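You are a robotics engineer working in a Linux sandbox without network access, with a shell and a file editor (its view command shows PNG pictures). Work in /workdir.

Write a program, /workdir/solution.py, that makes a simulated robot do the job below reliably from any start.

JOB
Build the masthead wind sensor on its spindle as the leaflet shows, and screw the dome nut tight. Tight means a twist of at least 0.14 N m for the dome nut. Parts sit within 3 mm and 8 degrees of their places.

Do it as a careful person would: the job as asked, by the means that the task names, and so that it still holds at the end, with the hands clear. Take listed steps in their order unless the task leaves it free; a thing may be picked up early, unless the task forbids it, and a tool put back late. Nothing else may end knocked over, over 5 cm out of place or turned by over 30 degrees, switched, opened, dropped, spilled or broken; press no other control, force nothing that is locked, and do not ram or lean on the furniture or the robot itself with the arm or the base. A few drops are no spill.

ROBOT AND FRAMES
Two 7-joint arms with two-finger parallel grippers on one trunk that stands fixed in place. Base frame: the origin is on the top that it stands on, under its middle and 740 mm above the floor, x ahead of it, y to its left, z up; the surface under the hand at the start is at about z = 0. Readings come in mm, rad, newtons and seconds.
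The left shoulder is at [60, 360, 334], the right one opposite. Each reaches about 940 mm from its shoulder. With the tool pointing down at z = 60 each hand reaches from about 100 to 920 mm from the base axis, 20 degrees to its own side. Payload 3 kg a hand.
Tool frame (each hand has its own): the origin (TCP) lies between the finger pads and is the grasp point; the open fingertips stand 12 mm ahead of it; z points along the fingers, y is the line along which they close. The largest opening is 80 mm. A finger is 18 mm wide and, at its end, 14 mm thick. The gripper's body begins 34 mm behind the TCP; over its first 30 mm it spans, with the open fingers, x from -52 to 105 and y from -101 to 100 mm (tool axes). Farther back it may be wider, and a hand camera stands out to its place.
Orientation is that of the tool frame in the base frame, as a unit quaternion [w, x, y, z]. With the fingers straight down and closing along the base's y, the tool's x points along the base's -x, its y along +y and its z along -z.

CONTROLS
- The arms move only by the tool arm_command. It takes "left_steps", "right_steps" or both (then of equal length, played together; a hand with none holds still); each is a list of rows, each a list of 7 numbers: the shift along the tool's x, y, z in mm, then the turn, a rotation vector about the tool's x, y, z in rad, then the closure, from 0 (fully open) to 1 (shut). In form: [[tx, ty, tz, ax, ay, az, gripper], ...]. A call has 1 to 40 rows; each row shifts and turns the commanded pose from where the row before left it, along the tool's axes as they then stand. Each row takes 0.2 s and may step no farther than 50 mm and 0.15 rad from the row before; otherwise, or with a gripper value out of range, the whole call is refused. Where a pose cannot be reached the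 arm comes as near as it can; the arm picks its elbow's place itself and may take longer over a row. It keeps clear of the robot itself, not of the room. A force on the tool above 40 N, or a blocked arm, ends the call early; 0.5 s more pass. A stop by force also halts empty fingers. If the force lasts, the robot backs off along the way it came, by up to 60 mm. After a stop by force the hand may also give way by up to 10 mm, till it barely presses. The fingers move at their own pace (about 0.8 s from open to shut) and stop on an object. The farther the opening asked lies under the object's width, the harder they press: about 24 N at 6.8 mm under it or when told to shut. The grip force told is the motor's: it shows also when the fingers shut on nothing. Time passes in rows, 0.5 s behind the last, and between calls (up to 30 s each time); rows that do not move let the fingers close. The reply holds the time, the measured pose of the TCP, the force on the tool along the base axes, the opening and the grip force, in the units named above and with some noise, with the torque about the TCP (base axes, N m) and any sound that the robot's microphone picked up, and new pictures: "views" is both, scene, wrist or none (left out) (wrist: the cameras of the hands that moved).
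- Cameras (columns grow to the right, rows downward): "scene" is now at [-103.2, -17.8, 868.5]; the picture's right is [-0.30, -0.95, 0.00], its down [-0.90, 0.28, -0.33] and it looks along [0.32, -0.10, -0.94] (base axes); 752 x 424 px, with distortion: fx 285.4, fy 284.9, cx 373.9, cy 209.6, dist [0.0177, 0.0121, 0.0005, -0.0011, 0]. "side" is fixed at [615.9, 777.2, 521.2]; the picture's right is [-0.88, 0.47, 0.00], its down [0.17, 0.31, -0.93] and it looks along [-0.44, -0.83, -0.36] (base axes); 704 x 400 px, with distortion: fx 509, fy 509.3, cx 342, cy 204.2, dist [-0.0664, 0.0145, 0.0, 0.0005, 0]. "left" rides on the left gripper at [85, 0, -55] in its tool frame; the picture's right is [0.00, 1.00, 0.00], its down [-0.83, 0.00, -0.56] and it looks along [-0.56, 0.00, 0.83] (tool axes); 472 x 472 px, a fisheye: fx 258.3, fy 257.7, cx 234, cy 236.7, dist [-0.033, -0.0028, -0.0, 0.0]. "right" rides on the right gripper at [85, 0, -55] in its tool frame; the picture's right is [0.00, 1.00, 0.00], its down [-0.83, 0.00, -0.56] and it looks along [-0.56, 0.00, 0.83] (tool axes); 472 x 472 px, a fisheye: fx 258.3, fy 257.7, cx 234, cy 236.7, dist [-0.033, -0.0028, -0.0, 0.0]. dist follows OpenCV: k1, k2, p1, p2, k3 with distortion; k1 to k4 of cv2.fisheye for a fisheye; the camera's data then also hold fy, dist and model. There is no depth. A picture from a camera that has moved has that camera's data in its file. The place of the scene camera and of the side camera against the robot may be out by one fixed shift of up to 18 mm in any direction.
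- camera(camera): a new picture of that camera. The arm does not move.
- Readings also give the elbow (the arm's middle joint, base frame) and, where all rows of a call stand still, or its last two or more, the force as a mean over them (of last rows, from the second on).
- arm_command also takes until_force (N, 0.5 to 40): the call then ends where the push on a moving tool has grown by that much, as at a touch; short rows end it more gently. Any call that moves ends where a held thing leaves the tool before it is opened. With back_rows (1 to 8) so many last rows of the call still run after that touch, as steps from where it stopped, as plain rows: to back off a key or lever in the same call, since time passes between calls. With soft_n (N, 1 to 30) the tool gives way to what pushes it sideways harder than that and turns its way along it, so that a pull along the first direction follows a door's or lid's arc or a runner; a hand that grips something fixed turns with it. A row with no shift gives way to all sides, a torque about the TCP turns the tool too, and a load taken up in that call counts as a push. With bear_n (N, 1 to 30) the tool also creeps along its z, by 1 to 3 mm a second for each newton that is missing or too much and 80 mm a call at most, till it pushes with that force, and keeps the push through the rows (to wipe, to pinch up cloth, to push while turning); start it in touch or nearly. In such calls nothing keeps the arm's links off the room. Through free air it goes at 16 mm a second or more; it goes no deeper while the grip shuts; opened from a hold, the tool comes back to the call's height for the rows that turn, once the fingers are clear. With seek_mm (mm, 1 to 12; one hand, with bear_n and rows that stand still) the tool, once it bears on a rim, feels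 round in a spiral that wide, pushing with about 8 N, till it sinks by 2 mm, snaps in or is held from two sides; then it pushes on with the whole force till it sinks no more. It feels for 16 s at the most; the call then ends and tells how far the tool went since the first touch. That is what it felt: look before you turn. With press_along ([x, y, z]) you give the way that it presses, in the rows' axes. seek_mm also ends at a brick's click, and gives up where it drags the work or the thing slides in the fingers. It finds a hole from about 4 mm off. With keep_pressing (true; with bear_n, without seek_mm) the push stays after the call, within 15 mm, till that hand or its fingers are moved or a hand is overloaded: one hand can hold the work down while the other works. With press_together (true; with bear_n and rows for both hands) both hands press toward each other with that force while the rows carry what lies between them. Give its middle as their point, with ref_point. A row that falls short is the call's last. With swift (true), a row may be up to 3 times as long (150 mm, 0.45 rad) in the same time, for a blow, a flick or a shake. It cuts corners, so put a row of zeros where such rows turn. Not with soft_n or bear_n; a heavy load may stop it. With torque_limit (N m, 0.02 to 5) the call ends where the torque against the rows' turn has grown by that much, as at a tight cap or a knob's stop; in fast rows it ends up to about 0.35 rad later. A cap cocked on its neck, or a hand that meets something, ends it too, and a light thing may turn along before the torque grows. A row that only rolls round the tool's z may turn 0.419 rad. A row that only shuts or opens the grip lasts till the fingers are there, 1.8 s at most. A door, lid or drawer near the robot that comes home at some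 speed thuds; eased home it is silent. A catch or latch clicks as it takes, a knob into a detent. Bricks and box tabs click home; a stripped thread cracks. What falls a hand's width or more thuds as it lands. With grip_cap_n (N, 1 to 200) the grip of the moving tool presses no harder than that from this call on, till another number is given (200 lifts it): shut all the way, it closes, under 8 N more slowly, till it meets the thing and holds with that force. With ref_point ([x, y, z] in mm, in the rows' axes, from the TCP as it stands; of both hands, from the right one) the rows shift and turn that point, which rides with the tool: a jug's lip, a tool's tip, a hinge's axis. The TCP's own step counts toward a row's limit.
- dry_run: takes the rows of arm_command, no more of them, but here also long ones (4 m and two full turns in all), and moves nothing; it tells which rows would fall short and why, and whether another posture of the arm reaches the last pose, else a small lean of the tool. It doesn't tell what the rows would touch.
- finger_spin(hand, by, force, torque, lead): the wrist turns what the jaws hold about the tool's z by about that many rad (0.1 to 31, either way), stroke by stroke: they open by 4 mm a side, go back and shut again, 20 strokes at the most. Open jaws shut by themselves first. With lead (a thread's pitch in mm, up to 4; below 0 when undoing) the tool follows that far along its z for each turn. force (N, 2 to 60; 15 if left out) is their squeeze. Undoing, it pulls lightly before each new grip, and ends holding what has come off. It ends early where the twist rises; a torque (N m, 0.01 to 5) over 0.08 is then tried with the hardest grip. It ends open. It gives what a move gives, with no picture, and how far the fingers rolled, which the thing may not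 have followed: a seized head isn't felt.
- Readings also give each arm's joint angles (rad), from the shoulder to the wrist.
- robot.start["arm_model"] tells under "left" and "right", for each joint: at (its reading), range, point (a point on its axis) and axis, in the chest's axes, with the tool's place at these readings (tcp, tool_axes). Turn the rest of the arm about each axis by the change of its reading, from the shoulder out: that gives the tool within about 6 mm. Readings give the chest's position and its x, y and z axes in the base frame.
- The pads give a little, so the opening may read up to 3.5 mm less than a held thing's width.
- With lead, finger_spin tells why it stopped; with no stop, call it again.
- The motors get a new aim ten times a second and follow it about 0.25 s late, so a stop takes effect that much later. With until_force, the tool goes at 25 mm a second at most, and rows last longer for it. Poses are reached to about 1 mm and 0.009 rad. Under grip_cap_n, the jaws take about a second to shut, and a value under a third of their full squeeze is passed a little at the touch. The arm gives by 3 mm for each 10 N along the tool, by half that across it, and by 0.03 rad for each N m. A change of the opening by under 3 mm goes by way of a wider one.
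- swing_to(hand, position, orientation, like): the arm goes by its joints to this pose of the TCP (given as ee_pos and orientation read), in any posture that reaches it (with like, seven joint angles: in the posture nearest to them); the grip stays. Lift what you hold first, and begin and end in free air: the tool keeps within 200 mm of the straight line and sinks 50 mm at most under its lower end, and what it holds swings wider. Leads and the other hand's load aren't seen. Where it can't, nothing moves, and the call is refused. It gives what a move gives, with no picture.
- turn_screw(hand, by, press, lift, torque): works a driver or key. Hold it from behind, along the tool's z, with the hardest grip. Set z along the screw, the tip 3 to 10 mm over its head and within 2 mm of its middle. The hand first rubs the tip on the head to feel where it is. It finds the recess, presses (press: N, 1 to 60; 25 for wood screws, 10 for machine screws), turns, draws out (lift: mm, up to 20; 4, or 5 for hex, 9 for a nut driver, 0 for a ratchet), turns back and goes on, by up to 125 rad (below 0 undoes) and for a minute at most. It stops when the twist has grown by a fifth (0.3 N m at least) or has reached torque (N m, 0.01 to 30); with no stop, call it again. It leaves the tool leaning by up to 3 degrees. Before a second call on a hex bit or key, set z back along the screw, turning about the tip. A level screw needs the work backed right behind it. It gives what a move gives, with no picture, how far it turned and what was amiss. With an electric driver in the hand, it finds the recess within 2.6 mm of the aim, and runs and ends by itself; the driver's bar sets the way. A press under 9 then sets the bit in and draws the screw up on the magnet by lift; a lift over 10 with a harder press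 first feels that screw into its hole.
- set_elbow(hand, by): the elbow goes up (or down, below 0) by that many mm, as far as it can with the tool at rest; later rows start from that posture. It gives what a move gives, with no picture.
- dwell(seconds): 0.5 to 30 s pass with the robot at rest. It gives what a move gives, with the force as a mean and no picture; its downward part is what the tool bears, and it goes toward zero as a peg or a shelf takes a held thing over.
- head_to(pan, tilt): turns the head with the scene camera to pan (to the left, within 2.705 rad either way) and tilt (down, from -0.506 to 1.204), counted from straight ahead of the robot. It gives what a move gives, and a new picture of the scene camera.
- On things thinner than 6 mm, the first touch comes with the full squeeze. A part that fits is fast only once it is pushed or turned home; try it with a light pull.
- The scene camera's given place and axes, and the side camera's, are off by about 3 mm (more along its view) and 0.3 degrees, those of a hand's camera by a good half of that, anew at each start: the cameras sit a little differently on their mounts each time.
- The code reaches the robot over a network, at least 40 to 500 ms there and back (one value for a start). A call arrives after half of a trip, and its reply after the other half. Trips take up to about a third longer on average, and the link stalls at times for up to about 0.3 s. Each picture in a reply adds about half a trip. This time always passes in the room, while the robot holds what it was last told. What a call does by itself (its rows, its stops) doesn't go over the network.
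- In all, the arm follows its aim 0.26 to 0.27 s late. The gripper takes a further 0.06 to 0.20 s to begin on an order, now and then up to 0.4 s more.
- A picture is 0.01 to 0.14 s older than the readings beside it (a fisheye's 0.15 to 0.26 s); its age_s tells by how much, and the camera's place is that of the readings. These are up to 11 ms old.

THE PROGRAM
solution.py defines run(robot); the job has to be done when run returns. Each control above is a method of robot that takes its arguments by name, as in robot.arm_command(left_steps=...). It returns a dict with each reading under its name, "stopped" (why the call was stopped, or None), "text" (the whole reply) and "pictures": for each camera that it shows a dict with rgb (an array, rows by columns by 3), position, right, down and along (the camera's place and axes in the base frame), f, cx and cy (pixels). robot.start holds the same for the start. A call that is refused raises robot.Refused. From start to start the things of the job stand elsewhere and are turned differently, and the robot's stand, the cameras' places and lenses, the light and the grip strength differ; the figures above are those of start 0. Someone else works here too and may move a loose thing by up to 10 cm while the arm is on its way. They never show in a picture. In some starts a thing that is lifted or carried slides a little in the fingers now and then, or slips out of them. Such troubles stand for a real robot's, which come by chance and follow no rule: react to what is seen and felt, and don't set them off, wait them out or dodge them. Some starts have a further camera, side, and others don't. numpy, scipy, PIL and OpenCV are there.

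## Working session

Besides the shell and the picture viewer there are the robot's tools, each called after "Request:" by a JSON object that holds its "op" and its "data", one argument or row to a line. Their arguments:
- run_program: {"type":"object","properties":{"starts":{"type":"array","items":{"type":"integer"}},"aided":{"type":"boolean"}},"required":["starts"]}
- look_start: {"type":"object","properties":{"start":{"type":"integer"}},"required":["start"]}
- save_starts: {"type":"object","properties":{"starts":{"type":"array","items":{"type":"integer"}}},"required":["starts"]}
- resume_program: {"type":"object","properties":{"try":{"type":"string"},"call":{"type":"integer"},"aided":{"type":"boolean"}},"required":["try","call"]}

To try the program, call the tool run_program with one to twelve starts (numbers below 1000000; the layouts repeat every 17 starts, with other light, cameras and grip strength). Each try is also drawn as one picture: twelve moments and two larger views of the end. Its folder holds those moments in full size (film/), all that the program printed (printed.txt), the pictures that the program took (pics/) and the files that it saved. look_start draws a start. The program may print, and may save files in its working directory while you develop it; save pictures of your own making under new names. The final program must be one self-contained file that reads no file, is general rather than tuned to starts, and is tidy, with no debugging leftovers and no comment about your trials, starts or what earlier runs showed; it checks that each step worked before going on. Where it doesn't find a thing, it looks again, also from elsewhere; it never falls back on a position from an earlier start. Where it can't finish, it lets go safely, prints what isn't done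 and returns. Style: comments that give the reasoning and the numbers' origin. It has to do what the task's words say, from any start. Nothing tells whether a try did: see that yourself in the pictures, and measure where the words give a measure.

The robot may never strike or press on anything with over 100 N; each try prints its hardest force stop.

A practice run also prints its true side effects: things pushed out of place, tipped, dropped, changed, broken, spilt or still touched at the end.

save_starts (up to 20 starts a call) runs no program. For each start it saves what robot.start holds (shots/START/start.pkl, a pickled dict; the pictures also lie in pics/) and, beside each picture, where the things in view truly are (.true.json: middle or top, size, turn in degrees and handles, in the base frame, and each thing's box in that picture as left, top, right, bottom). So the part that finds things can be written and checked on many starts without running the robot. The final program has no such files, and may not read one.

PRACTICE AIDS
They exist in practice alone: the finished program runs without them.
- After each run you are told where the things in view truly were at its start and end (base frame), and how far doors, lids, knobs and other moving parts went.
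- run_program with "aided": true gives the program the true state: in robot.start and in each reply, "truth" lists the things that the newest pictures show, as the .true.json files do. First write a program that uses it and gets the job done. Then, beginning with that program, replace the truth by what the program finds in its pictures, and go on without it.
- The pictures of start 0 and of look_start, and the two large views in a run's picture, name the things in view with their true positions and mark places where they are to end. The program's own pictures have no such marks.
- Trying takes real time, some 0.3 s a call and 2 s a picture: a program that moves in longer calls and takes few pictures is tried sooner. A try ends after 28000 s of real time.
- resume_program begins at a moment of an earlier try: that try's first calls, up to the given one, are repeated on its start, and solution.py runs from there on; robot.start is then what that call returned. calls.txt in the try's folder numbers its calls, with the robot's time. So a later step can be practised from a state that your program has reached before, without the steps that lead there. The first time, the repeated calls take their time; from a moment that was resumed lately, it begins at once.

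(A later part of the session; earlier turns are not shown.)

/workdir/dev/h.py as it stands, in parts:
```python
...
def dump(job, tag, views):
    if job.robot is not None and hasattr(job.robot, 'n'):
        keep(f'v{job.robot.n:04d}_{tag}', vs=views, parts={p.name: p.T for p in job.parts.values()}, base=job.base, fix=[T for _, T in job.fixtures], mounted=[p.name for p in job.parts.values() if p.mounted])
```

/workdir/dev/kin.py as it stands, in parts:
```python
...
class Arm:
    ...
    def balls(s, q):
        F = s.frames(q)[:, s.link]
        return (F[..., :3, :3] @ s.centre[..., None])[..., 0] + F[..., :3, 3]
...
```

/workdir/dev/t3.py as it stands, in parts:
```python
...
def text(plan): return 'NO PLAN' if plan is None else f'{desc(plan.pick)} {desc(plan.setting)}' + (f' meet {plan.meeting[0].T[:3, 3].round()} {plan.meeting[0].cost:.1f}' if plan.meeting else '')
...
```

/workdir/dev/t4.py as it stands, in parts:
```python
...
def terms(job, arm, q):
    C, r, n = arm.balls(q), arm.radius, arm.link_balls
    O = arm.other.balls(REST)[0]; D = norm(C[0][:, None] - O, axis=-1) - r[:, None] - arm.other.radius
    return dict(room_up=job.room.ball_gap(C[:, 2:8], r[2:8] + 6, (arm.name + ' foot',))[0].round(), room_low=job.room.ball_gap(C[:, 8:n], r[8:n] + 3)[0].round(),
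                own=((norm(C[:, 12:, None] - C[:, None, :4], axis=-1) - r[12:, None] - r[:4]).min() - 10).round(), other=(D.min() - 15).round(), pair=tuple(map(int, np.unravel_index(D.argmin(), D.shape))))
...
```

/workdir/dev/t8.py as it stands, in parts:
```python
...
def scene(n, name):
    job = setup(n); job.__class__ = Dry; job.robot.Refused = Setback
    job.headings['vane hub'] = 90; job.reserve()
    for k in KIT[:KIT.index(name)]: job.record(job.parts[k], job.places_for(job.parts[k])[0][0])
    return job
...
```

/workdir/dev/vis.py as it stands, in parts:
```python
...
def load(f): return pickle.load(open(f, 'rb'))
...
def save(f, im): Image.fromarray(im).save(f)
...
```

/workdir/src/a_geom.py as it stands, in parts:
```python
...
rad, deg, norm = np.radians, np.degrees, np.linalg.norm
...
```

Request:
{"op": "run_program", "data": {
  "starts": [86,87,88,89]
}}

```text
start 86: the program ran to its end; ended at 964 s after 442 calls; force stops 0; side effects: none; picture: runs/048_start86/film.png
truly, at the start (base frame, mm): vane hub middle [176.0, 187.0, 15.0], turned 12.0 degrees; spacer collar middle [425.0, 21.0, 8.0], turned 177.0 degrees; cup hub middle [282.0, -142.0, 15.0], turned -109.0 degrees; tail fin middle [318.0, 272.0, 34.0], turned 0.0 degrees; nose weight middle [313.0, 196.0, 7.0], turned 19.0 degrees; cup arm middle [458.0, -57.0, 7.0], turned 129.0 degrees; cup arm middle [321.0, 38.0, 8.0], turned 65.0 degrees; cup arm middle [402.0, -395.0, 7.0], turned 49.0 degrees; dome nut middle [182.0, -138.0, 11.0], turned -6.0 degrees; leaflet middle [633.0, -70.0, 133.0], turned -99.0 degrees
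truly, at the end (base frame, mm): vane hub middle [320.0, -20.0, 77.0], turned 93.0 degrees; spacer collar middle [320.0, -20.0, 99.0], turned 18.0 degrees; cup hub middle [320.0, -20.0, 122.0], turned -56.0 degrees; tail fin middle [317.0, 52.0, 88.0], turned 93.0 degrees; nose weight middle [322.0, -58.0, 80.0], turned -87.0 degrees; cup arm middle [277.0, -17.0, 130.0], turned -176.0 degrees; cup arm middle [339.0, -59.0, 130.0], turned -56.0 degrees; cup arm middle [344.0, 16.0, 130.0], turned 64.0 degrees; dome nut middle [320.0, -20.0, 147.0], turned 32.0 degrees
The vane hub is mounted.
The nose weight is mounted.
The tail fin is mounted.
The spacer collar is mounted.
The cup hub is mounted.
The cup arm 1 is mounted.
The cup arm 2 is mounted.
The cup arm 1 is mounted.
The cup arm 3 is mounted.
The sensor is built; the dome nut is tight at 0.40 N m.

start 87: the program ran to its end; ended at 897 s after 409 calls; force stops 0; side effects: none; picture: runs/048_start87/film.png
truly, at the start (base frame, mm): vane hub middle [274.0, -157.0, 15.0], turned 32.0 degrees; spacer collar middle [132.0, 164.0, 8.0], turned 140.0 degrees; cup hub middle [461.0, 19.0, 15.0], turned 30.0 degrees; tail fin middle [318.0, 272.0, 34.0], turned 0.0 degrees; nose weight middle [380.0, 96.0, 7.0], turned 94.0 degrees; cup arm middle [166.0, -50.0, 7.0], turned -17.0 degrees; cup arm middle [371.0, -185.0, 7.0], turned -31.0 degrees; cup arm middle [171.0, -97.0, 7.0], turned 151.0 degrees; dome nut middle [439.0, 176.0, 11.0], turned 133.0 degrees; leaflet middle [648.0, -41.0, 133.0], turned -85.0 degrees
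truly, at the end (base frame, mm): vane hub middle [320.0, -20.0, 77.0], turned 87.0 degrees; spacer collar middle [320.0, -20.0, 99.0], turned 102.0 degrees; cup hub middle [320.0, -20.0, 122.0], turned -66.0 degrees; tail fin middle [324.0, 52.0, 88.0], turned 87.0 degrees; nose weight middle [318.0, -58.0, 80.0], turned -93.0 degrees; cup arm middle [349.0, 12.0, 130.0], turned 54.0 degrees; cup arm middle [278.0, -10.0, 130.0], turned 174.0 degrees; cup arm middle [333.0, -61.0, 130.0], turned -66.0 degrees; dome nut middle [320.0, -20.0, 147.0], turned 27.0 degrees
The vane hub is mounted.
The nose weight is mounted.
The tail fin is mounted.
The nose weight is mounted.
The spacer collar is mounted.
The cup hub is mounted.
The cup arm 1 is mounted.
The cup arm 2 is mounted.
The cup arm 3 is mounted.
The sensor is built; the dome nut is tight at 0.46 N m.

start 88: the program ran to its end; ended at 1046 s after 430 calls; force stops 0; side effects: none; picture: runs/048_start88/film.png
truly, at the start (base frame, mm): vane hub middle [312.0, 202.0, 15.0], turned 174.0 degrees; spacer collar middle [321.0, 304.0, 8.0], turned 101.0 degrees; cup hub middle [272.0, -36.0, 15.0], turned -82.0 degrees; tail fin middle [318.0, 372.0, 34.0], turned 0.0 degrees; nose weight middle [393.0, 230.0, 7.0], turned 167.0 degrees; cup arm middle [208.0, 122.0, 7.0], turned 59.0 degrees; cup arm middle [72.0, -133.0, 7.0], turned -114.0 degrees; cup arm middle [445.0, 12.0, 7.0], turned 161.0 degrees; dome nut middle [351.0, -52.0, 11.0], turned -75.0 degrees; leaflet middle [673.0, 56.0, 133.0], turned -93.0 degrees
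truly, at the end (base frame, mm): vane hub middle [320.0, 80.0, 77.0], turned 88.0 degrees; spacer collar middle [320.0, 80.0, 99.0], turned 72.0 degrees; cup hub middle [320.0, 80.0, 122.0], turned -58.0 degrees; tail fin middle [323.0, 152.0, 88.0], turned 88.0 degrees; nose weight middle [319.0, 42.0, 80.0], turned -92.0 degrees; cup arm middle [338.0, 41.0, 130.0], turned -58.0 degrees; cup arm middle [345.0, 115.0, 130.0], turned 62.0 degrees; cup arm middle [277.0, 84.0, 130.0], turned -178.0 degrees; dome nut middle [320.0, 80.0, 147.0], turned -78.0 degrees
The vane hub is mounted.
The nose weight is mounted.
The tail fin is mounted.
The spacer collar is mounted.
Setback: the cup hub is not where it was
The cup hub is mounted.
The cup arm 1 is mounted.
The cup arm 2 is mounted.
The cup arm 3 is mounted.
The sensor is built; the dome nut is tight at 0.40 N m.

start 89: the program ran to its end; ended at 1422 s after 619 calls; force stops 1, the hardest at 40 N; side effects: none; picture: runs/048_start89/film.png
truly, at the start (base frame, mm): vane hub middle [354.0, -150.0, 15.0], turned 98.0 degrees; spacer collar middle [245.0, 153.0, 8.0], turned 141.0 degrees; cup hub middle [137.0, -2.0, 15.0], turned 146.0 degrees; tail fin middle [268.0, 322.0, 34.0], turned 0.0 degrees; nose weight middle [228.0, 35.0, 12.0], turned 34.0 degrees; cup arm middle [344.0, 193.0, 7.0], turned 124.0 degrees; cup arm middle [221.0, -264.0, 7.0], turned 114.0 degrees; cup arm middle [310.0, -92.0, 7.0], turned 98.0 degrees; dome nut middle [374.0, -9.0, 11.0], turned -88.0 degrees; leaflet middle [561.0, -94.0, 133.0], turned -95.0 degrees
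truly, at the end (base frame, mm): vane hub middle [270.0, 30.0, 77.0], turned 84.0 degrees; spacer collar middle [270.0, 30.0, 99.0], turned 128.0 degrees; cup hub middle [270.0, 30.0, 122.0], turned -178.0 degrees; tail fin middle [277.0, 102.0, 88.0], turned 84.0 degrees; nose weight middle [266.0, -7.0, 80.0], turned -96.0 degrees; cup arm middle [227.0, 34.0, 130.0], turned -178.0 degrees; cup arm middle [295.0, 65.0, 130.0], turned 62.0 degrees; cup arm middle [288.0, -9.0, 130.0], turned -58.0 degrees; dome nut middle [270.0, 30.0, 147.0], turned -80.0 degrees
The vane hub is mounted.
The nose weight is mounted.
Warning: stopped in row 4 (left hand): the force on the tool passed its limit at 40 N (the readings are from after the stop); the commanded pose is now the measured one
Setback: the left hand was held up on its way
The tail fin is mounted.
The spacer collar is mounted.
The cup hub is mounted.
The cup arm 1 is mounted.
The cup arm 2 is mounted.
Setback: the fingers did not close on the cup arm 3 as planned
Setback: the hand was held up on its way to the cup arm 3
The cup arm 3 is mounted.
Setback: the dome nut is not where it was
The sensor is built; the dome nut is tight at 0.51 N m.
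```

```bash
cd /workdir; cd runs/048_start89; grep -n -i 'stop\|limit' calls.txt | cut -c1-200 | head -40; ls film; ls pics | grep json | tr '\n' ' '
```

```text
00_0s.png
01_38s.png
02_88s.png
03_150s.png
04_214s.png
05_305s.png
06_474s.png
07_669s.png
08_872s.png
09_1024s.png
10_1204s.png
11_1422s.png
000_left.json 000_right.json 000_scene.json 000_side.json 005_left.json 008_left.json 013_right.json 017_right.json 022_left.json 026_left.json 030_left.json 034_left.json 040_right.json 045_right.json 048_right.json 052_right.json 059_left.json 062_left.json 067_left.json 071_left.json 077_right.json 082_right.json 087_right.json 090_right.json 094_right.json 097_right.json 100_right.json 105_right.json 112_left.json 116_left.json 121_left.json 126_left.json 132_left.json 140_left.json 148_right.json 154_right.json 164_left.json 178_left.json 183_left.json 190_right.json 200_right.json 201_left.json 208_right.json 209_left.json 219_left.json 234_left.json 238_left.json 246_left.json 260_left.json 261_right.json 275_right.json 276_left.json 284_right.json 285_left.json 297_left.json 312_left.json 313_right.json 328_left.json 331_left.json 337_left.json 348_left.json 349_right.json 356_left.json 357_right.json 362_right.json 373_right.json 374_left.json 380_right.json 381_left.json 388_right.json 403_right.json 404_left.json 420_left.json 421_right.json 427_left.json 428_right.json 437_right.json 452_right.json 453_left.json 469_left.json 470_right.json 477_left.json 478_right.json 488_right.json 502_right.json 503_left.json 517_right.json 521_right.json 525_right.json 533_right.json 537_right.json 546_left.json 562_left.json 563_right.json 577_right.json 578_left.json 584_right.json 585_left.json 594_right.json 598_right.json 602_right.json 605_right.json 619_right.json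 624_right.json 628_right.json 638_right.json 639_left.json 668_left.json 673_left.json 
```

View /workdir/runs/048_start89/film.png

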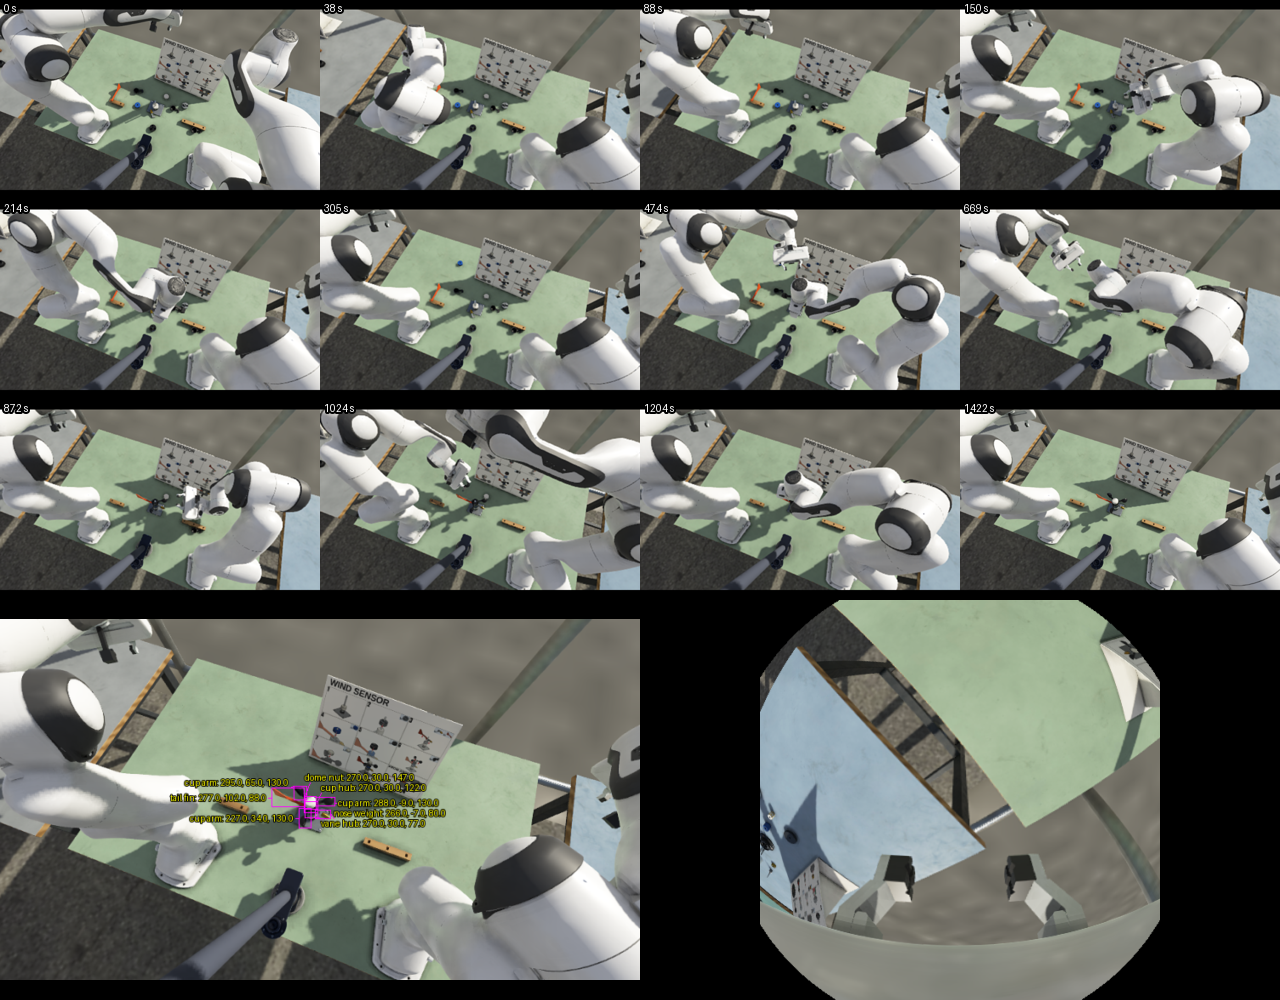

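```bash
cd /workdir/runs/048_start89; sed -n 255,330p calls.txt | tr '\n' ';'; python3 - <<'EOF'
from PIL import Image, ImageDraw
import json
names = ['284_right','285_left','297_left','312_left','313_right','328_left','331_left','337_left','348_left','349_right','356_left','357_right']
W = Image.new('RGB', (4*400, 3*400))
for i, n in enumerate(names):
    im = Image.open(f'pics/{n}.png').convert('RGB').resize((400, 400)); ImageDraw.Draw(im).text((5, 5), n + ' ' + str(json.load(open(f'pics/{n}.json'))['position']), fill='yellow')
    W.paste(im, (i % 4 * 400, i // 4 * 400))
W.save('/workdir/v/s89.png')
EOF
```

```text
255 502.3 s swing_to;256 504.3 s swing_to;257 505.6 s dwell;258 505.9 s camera;259 507.1 s arm_command;260 510.1 s arm_command;261 511.5 s arm_command;262 513.1 s arm_command;263 516.4 s swing_to;264 518.9 s swing_to;265 521.8 s swing_to;266 525.2 s swing_to;267 528.1 s swing_to;268 529.3 s swing_to;269 531.7 s swing_to;270 533.7 s swing_to;271 534.9 s dwell;272 535.2 s camera;273 535.6 s camera;274 538.2 s arm_command;275 544.9 s arm_command;276 565.6 s arm_command;277 567.6 s arm_command;278 568.5 s arm_command;279 573.8 s arm_command;280 575.7 s swing_to;281 577.6 s swing_to;282 579.3 s swing_to;283 581.7 s swing_to;284 584.1 s swing_to;285 585.5 s swing_to;286 586.8 s dwell;287 587.0 s camera;288 590.4 s swing_to;289 591.6 s dwell;290 591.9 s camera;291 602.8 s arm_command;292 606.2 s swing_to;293 608.2 s swing_to;294 609.5 s dwell;295 609.8 s camera;296 610.9 s arm_command;297 613.9 s arm_command;298 615.6 s arm_command;299 617.2 s arm_command;300 619.0 s swing_to;301 620.6 s swing_to;302 627.4 s swing_to;303 630.1 s swing_to;304 631.9 s swing_to;305 633.2 s dwell;306 633.5 s camera;307 633.9 s camera;308 635.1 s arm_command;309 640.5 s arm_command;310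 641.7 s arm_command;311 643.7 s arm_command;312 645.0 s dwell;313 645.3 s camera;314 645.7 s camera;315 649.9 s swing_to;316 651.3 s arm_command;317 653.9 s swing_to;318 655.2 s dwell;319 655.4 s camera;320 656.6 s arm_command;321 659.4 s arm_command;322 661.3 s arm_command;323 662.9 s arm_command;324 664.6 s swing_to;325 666.4 s swing_to;326 668.6 s swing_to;327 670.5 s swing_to;328 671.8 s dwell;329 672.0 s camera;330 672.5 s camera;
```

View /workdir/v/s89.png

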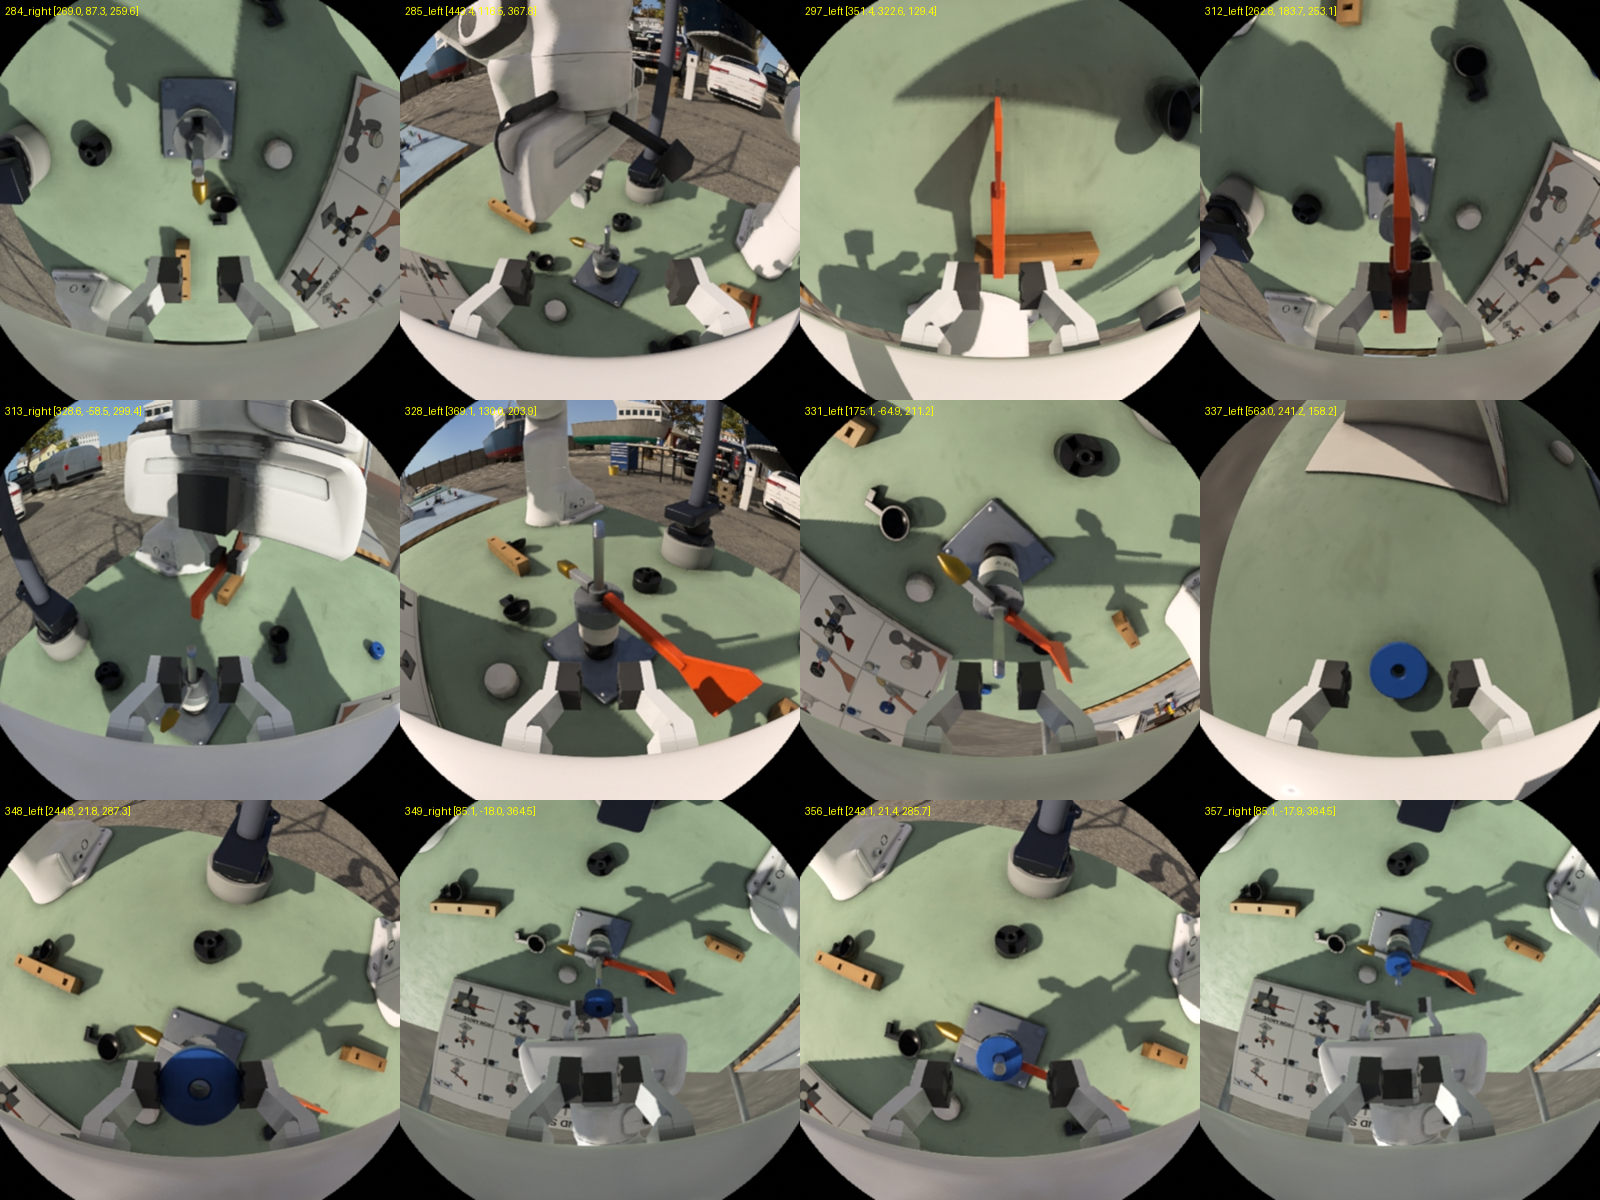

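```bash
cd /workdir; cat > solution.py <<'EOF'
import numpy as np, pickle
from scipy.spatial.transform import Rotation
def run(robot):
    log = []
    def show(tag, r):
        log.append((tag, {k: v for k, v in r.items() if k != 'pictures'}))
        print(tag, r['left_ee_pos'], 'F', r['left_force'], 'q', r['left_joint angles'], 'RF', r.get('right_force'), r.get('stopped'))
    r = robot.dwell(seconds=0.5); show('start', r)
    print('right', r['right_ee_pos'], r['right_orientation'], r['right_joint angles'], 'left', r['left_orientation'])
    for cam in ('scene', 'side', 'right'):
        try: robot.camera(camera=cam)
        except robot.Refused: pass
    w, x, y, z = r['left_orientation']; up = Rotation.from_quat([x, y, z, w]).as_matrix()[2]
    c = 1 - r['left_opening'] / 80
    for i in range(10):
        show(f'up{i}', robot.arm_command(left_steps=[[*(up * 5).tolist(), 0, 0, 0, c]] * 2, views='scene' if i == 4 else 'none'))
    show('down', robot.arm_command(left_steps=[[*(up * -5).tolist(), 0, 0, 0, c]] * 19, views='none', until_force=5))
    show('fast', robot.arm_command(left_steps=[[*(up * 14).tolist(), 0, 0, 0, c]] * 7, views='none'))
    pickle.dump(log, open('probe.pkl', 'wb'))
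EOF
```

```text
(no output)
```

Request:
{"op": "resume_program", "data": {
  "try": "048_start89",
  "call": 277,
  "aided": true
}}

```text
start 89: the program ran to its end; ended at 589 s after 16 calls; force stops 1, the hardest at 40 N; side effects: none; picture: runs/049_start89/film.png
truly, at the start (base frame, mm): vane hub middle [354.0, -150.0, 15.0], turned 98.0 degrees; spacer collar middle [245.0, 153.0, 8.0], turned 141.0 degrees; cup hub middle [137.0, -2.0, 15.0], turned 146.0 degrees; tail fin middle [268.0, 322.0, 34.0], turned 0.0 degrees; nose weight middle [228.0, 35.0, 12.0], turned 34.0 degrees; cup arm middle [344.0, 193.0, 7.0], turned 124.0 degrees; cup arm middle [221.0, -264.0, 7.0], turned 114.0 degrees; cup arm middle [310.0, -92.0, 7.0], turned 98.0 degrees; dome nut middle [374.0, -9.0, 11.0], turned -88.0 degrees; leaflet middle [561.0, -94.0, 133.0], turned -95.0 degrees
truly, at the end (base frame, mm): vane hub middle [270.0, 30.0, 77.0], turned 84.0 degrees; spacer collar middle [560.0, 269.0, 8.0], turned -156.0 degrees; cup hub middle [137.0, -2.0, 15.0], turned 146.0 degrees; tail fin middle [277.0, 102.0, 88.0], turned 84.0 degrees; nose weight middle [266.0, -7.0, 80.0], turned -96.0 degrees; cup arm middle [344.0, 193.0, 7.0], turned 124.0 degrees; cup arm middle [221.0, -264.0, 7.0], turned 114.0 degrees; cup arm middle [310.0, -92.0, 7.0], turned 98.0 degrees; dome nut middle [374.0, -9.0, 11.0], turned -88.0 degrees; leaflet middle [561.0, -94.0, 133.0], turned -95.0 degrees
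start [273.9, 99.5, 89.9] F [-0.4, 0.0, -0.3] q [-0.82, 0.393, 1.424, 2.845, -1.089, 0.417, 0.103] RF [0.6, -0.2, 0.5] None
right [307.7, -22.4, 206.9] [-0.57, 0.375, 0.652, 0.33] [-0.473, 0.22, 0.923, 2.611, 1.367, 1.321, 0.421] left [0.018, 0.692, 0.722, -0.008]
up0 [274.0, 99.5, 89.9] F [-0.7, 0.4, -0.2] q [-0.82, 0.393, 1.424, 2.845, -1.089, 0.417, 0.103] RF [-0.2, 0.3, 0.4] stopped in row 1 (left hand): the arm was blocked (arm near the robot's body); the commanded pose is now the measured one
up1 [274.1, 99.4, 100.8] F [0.3, -0.5, 0.2] q [-0.934, 0.393, 1.552, 2.859, -1.026, 0.44, 0.056] RF [0.3, 0.3, 0.0] None
up2 [274.3, 99.1, 111.3] F [0.2, -0.4, -0.2] q [-1.025, 0.436, 1.648, 2.864, -1.014, 0.494, 0.044] RF [0.5, 0.2, -0.3] None
up3 [274.6, 99.2, 119.7] F [1.2, 0.1, 0.1] q [-1.082, 0.473, 1.712, 2.866, -1.007, 0.539, 0.037] RF [-0.2, 0.1, -0.5] None
up4 [273.9, 98.9, 130.0] F [0.1, -0.5, 0.1] q [-1.14, 0.518, 1.777, 2.869, -0.997, 0.592, 0.03] RF [0.8, 0.6, -0.4] None
up5 [274.0, 98.9, 140.1] F [-0.8, 0.0, -0.4] q [-1.185, 0.564, 1.833, 2.869, -0.984, 0.644, 0.023] RF [0.4, -0.6, -0.8] None
up6 [274.4, 98.1, 150.0] F [0.4, 0.2, 0.0] q [-1.216, 0.602, 1.876, 2.868, -0.97, 0.689, 0.014] RF [0.3, 0.1, -0.3] None
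up7 [274.7, 98.9, 159.8] F [0.3, 0.2, -0.3] q [-1.248, 0.642, 1.92, 2.866, -0.956, 0.738, 0.007] RF [0.0, -0.6, 0.4] None
up8 [273.8, 98.5, 169.6] F [0.1, 0.5, -0.3] q [-1.272, 0.679, 1.958, 2.866, -0.942, 0.78, 0.002] RF [0.0, 0.7, -0.4] None
up9 [273.4, 99.7, 179.6] F [0.1, -0.8, 0.1] q [-1.297, 0.717, 1.997, 2.866, -0.927, 0.826, -0.005] RF [0.2, 0.6, 0.0] None
down [274.1, 98.6, 85.4] F [-0.1, -0.6, -0.6] q [-0.686, 0.234, 1.339, 2.871, -0.864, 0.276, -0.044] RF [0.1, 0.4, 0.3] None
fast [274.4, 99.4, 183.1] F [0.2, 0.2, -0.3] q [-1.354, 0.668, 2.065, 2.869, -0.852, 0.787, -0.056] RF [0.3, -0.8, -0.2] None
```

```bash
cd /workdir; cp solution.py dev/keep/probe89.py; cp dev/keep/final_v3.py solution.py; md5sum solution.py; ls runs | tail -2; ls runs/$(ls runs | tail -1) runs/$(ls runs | tail -1)/pics | tail -20
```

```text
5380063a68a5785af2112202aa9b649c  solution.py
048_start89
049_start89
runs/049_start89:
calls.txt
film
film.png
pics
printed.txt
probe.pkl
solution.py

runs/049_start89/pics:
321_scene.json
321_scene.png
322_side.json
322_side.png
323_right.json
323_right.png
328_scene.json
328_scene.png
```

```bash
cd /workdir/dev; tail -22 ../runs/049_start89/calls.txt | tr '\n' ';'; cat > t22.py <<'EOF'
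from t8 import *
np.set_printoptions(precision=2, suppress=True, linewidth=200)
log = pickle.load(open('/workdir/runs/049_start89/probe.pkl', 'rb'))
job = scene(4, 'tail fin'); L, R_ = job.arms
for tag, r in log:
    L.q = np.array(r['left_joint angles']); R_.q = np.array(r['right_joint angles']); L.opening = r['left_opening']
    C, O = L.balls(L.q)[0], R_.balls(R_.q)[0]
    D = norm(C[:, None] - O, axis=-1) - L.radius[:, None] - R_.radius
    own = norm(C[12:, None] - C[None, :4], axis=-1) - L.radius[12:, None] - L.radius[:4]
    t = terms(job, L, L.q)
    print(tag, r['clock'], r['left_opening'], 'other', D.min().round(), tuple(map(int, np.unravel_index(D.argmin(), D.shape))), 'own', own.min().round(), tuple(map(int, np.unravel_index(own.argmin(), own.shape))), t['room_up'], t['room_low'], r['left_elbow'])
print(log[1][1]['text'])
from PIL import Image
ims = [Image.open(f'/workdir/runs/049_start89/pics/{n}.png').convert('RGB') for n in ('321_scene', '322_side', '323_right', '328_scene')]
W = Image.new('RGB', (1504, 900))
for im, p in zip(ims, ((0, 0), (752, 0), (0, 424), (752, 424))): W.paste(im, p)
W.save('/workdir/v/p89.png')
EOF
python3 t22.py
```

```text
272 535.2 s camera;273 535.6 s camera;274 538.2 s arm_command;275 544.9 s arm_command;276 565.6 s arm_command;277 567.6 s arm_command;278 568.9 s dwell;279 569.2 s camera;280 569.6 s camera;281 570.0 s camera;282 571.1 s arm_command;283 572.4 s arm_command;284 573.6 s arm_command;285 574.8 s arm_command;286 576.0 s arm_command;287 577.4 s arm_command;288 578.6 s arm_command;289 579.8 s arm_command;290 581.0 s arm_command;291 582.2 s arm_command;292 586.8 s arm_command;293 589.0 s arm_command;start 568.9 17.0 other 49.0 (20, 23) own 28.0 (0, 1) 364.0 71.0 [210.7, 398.9, 621.1]
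up0 571.1 17.0 other 49.0 (20, 23) own 28.0 (0, 1) 364.0 71.0 [210.7, 398.9, 621.1]
up1 572.4 17.0 other 45.0 (20, 23) own 27.0 (0, 1) 364.0 80.0 [202.1, 406.4, 624.9]
up2 573.6 17.0 other 42.0 (20, 23) own 28.0 (0, 1) 362.0 220.0 [195.8, 426.6, 623.1]
up3 574.8 17.0 other 40.0 (20, 23) own 29.0 (0, 1) 360.0 229.0 [196.3, 440.5, 620.8]
up4 576.0 17.0 other 39.0 (20, 23) own 31.0 (0, 1) 357.0 239.0 [190.9, 456.3, 616.6]
up5 577.4 17.0 other 39.0 (20, 23) own 33.0 (0, 1) 355.0 249.0 [191.0, 470.3, 612.9]
up6 578.6 17.0 other 39.0 (20, 23) own 36.0 (0, 1) 353.0 259.0 [187.7, 481.9, 609.4]
up7 579.8 17.0 other 41.0 (20, 23) own 39.0 (0, 1) 350.0 269.0 [187.4, 493.8, 604.4]
up8 581.0 17.0 other 44.0 (20, 23) own 41.0 (0, 1) 348.0 278.0 [184.8, 505.6, 601.6]
up9 582.2 17.0 other 48.0 (20, 23) own 44.0 (0, 1) 345.0 288.0 [181.1, 514.8, 595.5]
down 586.8 17.0 other 49.0 (20, 23) own 30.0 (0, 1) 369.0 66.0 [183.5, 354.8, 637.9]
fast 589.0 17.0 other 49.0 (20, 23) own 50.0 (0, 1) 348.0 293.0 [166.0, 506.7, 607.7]
clock: 571.1
left_ee_pos: [274.0, 99.5, 89.9]
left_orientation: [0.018, 0.692, 0.722, -0.008]
left_force: [-0.7, 0.4, -0.2]
left_torque: [0.03, -0.02, 0.04]
left_opening: 17.0
left_grip_force: 0.1
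left_joint angles: [-0.82, 0.393, 1.424, 2.845, -1.089, 0.417, 0.103]
left_elbow: [210.7, 398.9, 621.1]
right_ee_pos: [307.7, -22.4, 206.9]
right_orientation: [-0.57, 0.375, 0.652, 0.33]
right_force: [-0.2, 0.3, 0.4]
right_torque: [-0.01, -0.03, 0.02]
right_opening: 17.0
right_grip_force: 0.1
right_joint angles: [-0.473, 0.22, 0.923, 2.611, 1.367, 1.321, 0.421]
right_elbow: [196.9, -352.9, 630.6]
left joints allow a turn about the tool's z of: [3.84, -2.618]
chest position: [0.1, -0.0, 333.9]
chest axes: [[1.0, 0.0, 0.0], [0.0, 1.0, 0.0], [0.0, 0.0, 1.0]]
stops so far: 2, the hardest at 40 N
stopped in row 1 (left hand): the arm was blocked (arm near the robot's body); the commanded pose is now the measured one
```

View /workdir/v/p89.png

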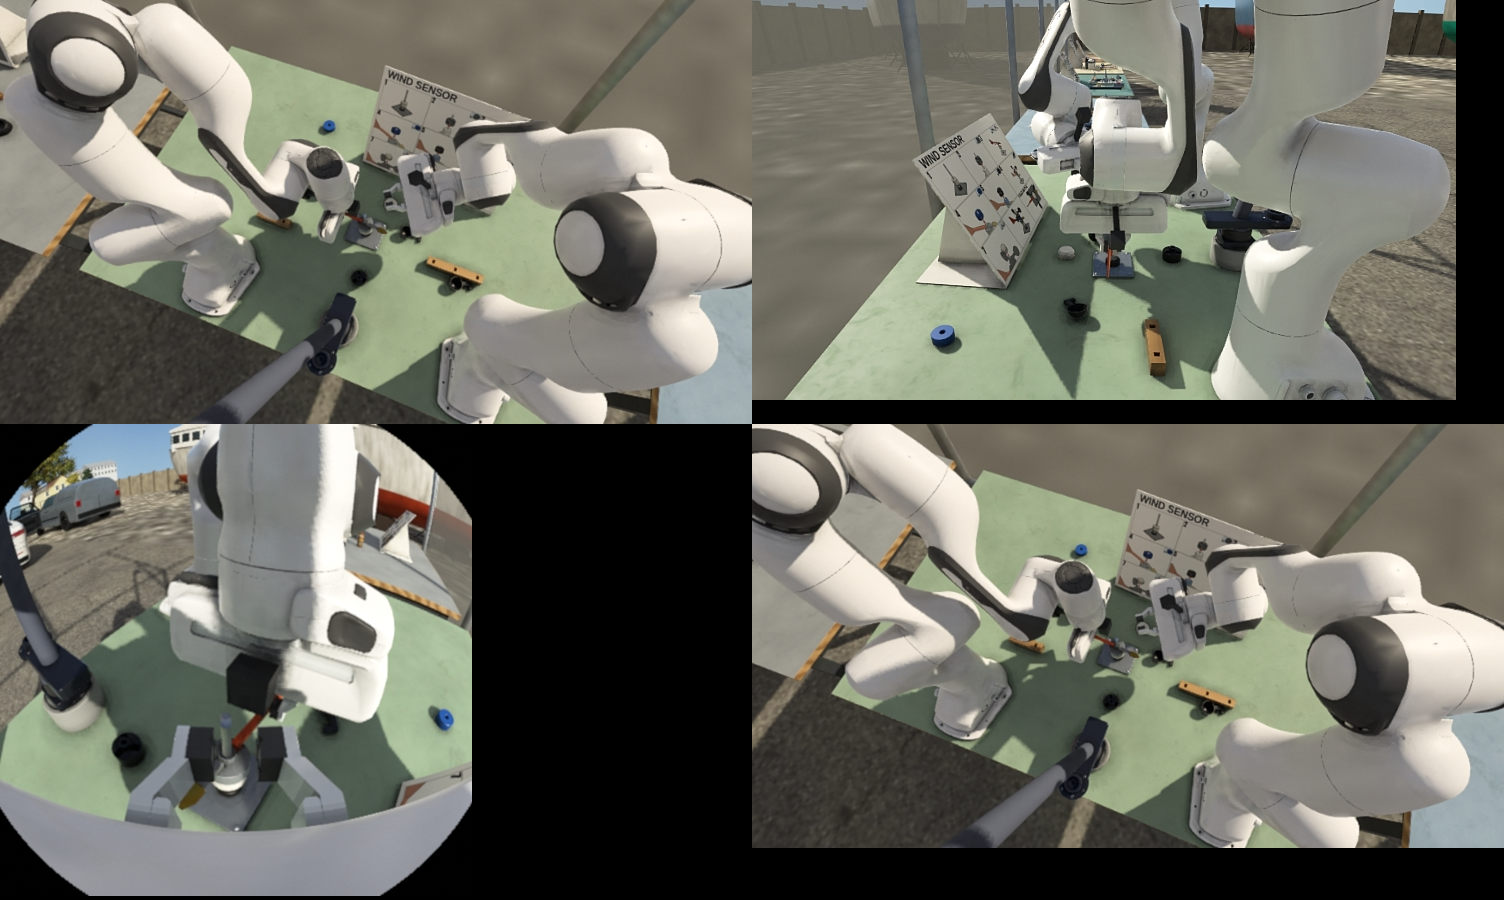

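```bash
cd /workdir; md5sum solution.py
```

```text
5380063a68a5785af2112202aa9b649c  solution.py
```

Request:
{"op": "run_program", "data": {
  "starts": [90,91,92,93]
}}

```text
start 90: the program ran to its end; ended at 1006 s after 459 calls; force stops 0; side effects: none; picture: runs/050_start90/film.png
truly, at the start (base frame, mm): vane hub middle [344.0, 267.0, 15.0], turned 119.0 degrees; spacer collar middle [234.0, 145.0, 8.0], turned 1.0 degrees; cup hub middle [399.0, -75.0, 15.0], turned -48.0 degrees; tail fin middle [318.0, 322.0, 34.0], turned 0.0 degrees; nose weight middle [369.0, 162.0, 7.0], turned 52.0 degrees; cup arm middle [286.0, -25.0, 9.0], turned -162.0 degrees; cup arm middle [398.0, -231.0, 7.0], turned 36.0 degrees; cup arm middle [221.0, -355.0, 7.0], turned -145.0 degrees; dome nut middle [239.0, -150.0, 11.0], turned -104.0 degrees; leaflet middle [670.0, -71.0, 133.0], turned -86.0 degrees
truly, at the end (base frame, mm): vane hub middle [320.0, 30.0, 77.0], turned 88.0 degrees; spacer collar middle [320.0, 30.0, 99.0], turned -122.0 degrees; cup hub middle [320.0, 30.0, 122.0], turned 58.0 degrees; tail fin middle [323.0, 103.0, 88.0], turned 88.0 degrees; nose weight middle [319.0, -7.0, 80.0], turned -92.0 degrees; cup arm middle [335.0, -10.0, 130.0], turned -62.0 degrees; cup arm middle [348.0, 64.0, 130.0], turned 58.0 degrees; cup arm middle [278.0, 37.0, 130.0], turned 178.0 degrees; dome nut middle [320.0, 30.0, 147.0], turned 177.0 degrees
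The vane hub is mounted.
The nose weight is mounted.
The tail fin is mounted.
The spacer collar is mounted.
The cup hub is mounted.
The cup arm 1 is mounted.
The cup arm 2 is mounted.
The cup arm 3 is mounted.
The sensor is built; the dome nut is tight at 0.50 N m.

start 91: the program ran to its end; ended at 983 s after 479 calls; force stops 0; side effects: none; picture: runs/050_start91/film.png
truly, at the start (base frame, mm): vane hub middle [364.0, -113.0, 15.0], turned -174.0 degrees; spacer collar middle [199.0, 121.0, 8.0], turned -1.0 degrees; cup hub middle [411.0, 134.0, 15.0], turned 83.0 degrees; tail fin middle [318.0, 372.0, 34.0], turned 0.0 degrees; nose weight middle [365.0, -46.0, 7.0], turned 11.0 degrees; cup arm middle [494.0, -260.0, 7.0], turned 151.0 degrees; cup arm middle [327.0, -8.0, 7.0], turned 15.0 degrees; cup arm middle [365.0, -303.0, 7.0], turned -50.0 degrees; dome nut middle [214.0, -144.0, 11.0], turned -40.0 degrees; leaflet middle [583.0, -3.0, 133.0], turned -94.0 degrees
truly, at the end (base frame, mm): vane hub middle [320.0, 80.0, 77.0], turned -89.0 degrees; spacer collar middle [320.0, 80.0, 99.0], turned 84.0 degrees; cup hub middle [320.0, 80.0, 122.0], turned -179.0 degrees; tail fin middle [318.0, 152.0, 88.0], turned 91.0 degrees; nose weight middle [321.0, 42.0, 80.0], turned -89.0 degrees; cup arm middle [337.0, 40.0, 130.0], turned -59.0 degrees; cup arm middle [345.0, 115.0, 130.0], turned 61.0 degrees; cup arm middle [277.0, 85.0, 130.0], turned -179.0 degrees; dome nut middle [320.0, 80.0, 147.0], turned 43.0 degrees
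The vane hub is mounted.
The nose weight is mounted.
The tail fin is mounted.
The nose weight is mounted.
The spacer collar is mounted.
The cup hub is mounted.
Setback: the fingers did not close on the cup arm 1 as planned
The cup arm 1 is mounted.
The cup arm 2 is mounted.
The cup arm 3 is mounted.
The sensor is built; the dome nut is tight at 0.37 N m.

start 92: the program ran to its end; ended at 1024 s after 478 calls; force stops 0; side effects: none; picture: runs/050_start92/film.png
truly, at the start (base frame, mm): vane hub middle [258.0, 204.0, 15.0], turned 75.0 degrees; spacer collar middle [336.0, 198.0, 8.0], turned 131.0 degrees; cup hub middle [114.0, -92.0, 15.0], turned 18.0 degrees; tail fin middle [318.0, 372.0, 34.0], turned 0.0 degrees; nose weight middle [151.0, 26.0, 7.0], turned 176.0 degrees; cup arm middle [405.0, -213.0, 7.0], turned 1.0 degrees; cup arm middle [372.0, -312.0, 7.0], turned 36.0 degrees; cup arm middle [386.0, -7.0, 7.0], turned -129.0 degrees; dome nut middle [205.0, -57.0, 11.0], turned -68.0 degrees; leaflet middle [621.0, 131.0, 133.0], turned -101.0 degrees
truly, at the end (base frame, mm): vane hub middle [320.0, 80.0, 77.0], turned 89.0 degrees; spacer collar middle [320.0, 80.0, 99.0], turned -175.0 degrees; cup hub middle [320.0, 80.0, 122.0], turned -180.0 degrees; tail fin middle [322.0, 152.0, 88.0], turned 89.0 degrees; nose weight middle [319.0, 42.0, 80.0], turned -91.0 degrees; cup arm middle [346.0, 114.0, 130.0], turned 60.0 degrees; cup arm middle [336.0, 40.0, 130.0], turned -60.0 degrees; cup arm middle [277.0, 85.0, 130.0], turned -180.0 degrees; dome nut middle [320.0, 80.0, 147.0], turned 10.0 degrees
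The vane hub is mounted.
The nose weight is mounted.
The tail fin is mounted.
The spacer collar is mounted.
The cup hub is mounted.
The cup arm 1 is mounted.
The cup arm 2 is mounted.
Setback: no free way for the left arm
The cup arm 3 is mounted.
The sensor is built; the dome nut is tight at 0.39 N m.

start 93: the program ran to its end; ended at 976 s after 411 calls; force stops 0; side effects: none; picture: runs/050_start93/film.png
truly, at the start (base frame, mm): vane hub middle [372.0, 103.0, 15.0], turned 130.0 degrees; spacer collar middle [160.0, -64.0, 8.0], turned -12.0 degrees; cup hub middle [167.0, 82.0, 15.0], turned -155.0 degrees; tail fin middle [318.0, 222.0, 34.0], turned 0.0 degrees; nose weight middle [500.0, 134.0, 7.0], turned -43.0 degrees; cup arm middle [469.0, 69.0, 7.0], turned 153.0 degrees; cup arm middle [328.0, -187.0, 7.0], turned 159.0 degrees; cup arm middle [440.0, -184.0, 7.0], turned 123.0 degrees; dome nut middle [352.0, -456.0, 11.0], turned 92.0 degrees; leaflet middle [640.0, -129.0, 133.0], turned -91.0 degrees
truly, at the end (base frame, mm): vane hub middle [320.0, -70.0, 77.0], turned 90.0 degrees; spacer collar middle [320.0, -70.0, 99.0], turned 65.0 degrees; cup hub middle [320.0, -70.0, 122.0], turned 58.0 degrees; tail fin middle [320.0, 2.0, 88.0], turned 90.0 degrees; nose weight middle [320.0, -108.0, 80.0], turned -90.0 degrees; cup arm middle [347.0, -37.0, 130.0], turned 58.0 degrees; cup arm middle [335.0, -110.0, 130.0], turned -62.0 degrees; cup arm middle [277.0, -63.0, 130.0], turned 178.0 degrees; dome nut middle [320.0, -70.0, 147.0], turned 92.0 degrees
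The vane hub is mounted.
The nose weight is mounted.
The tail fin is mounted.
The spacer collar is mounted.
The cup hub is mounted.
The cup arm 1 is mounted.
The cup arm 2 is mounted.
The cup arm 3 is mounted.
The sensor is built; the dome nut is tight at 0.35 N m.
```

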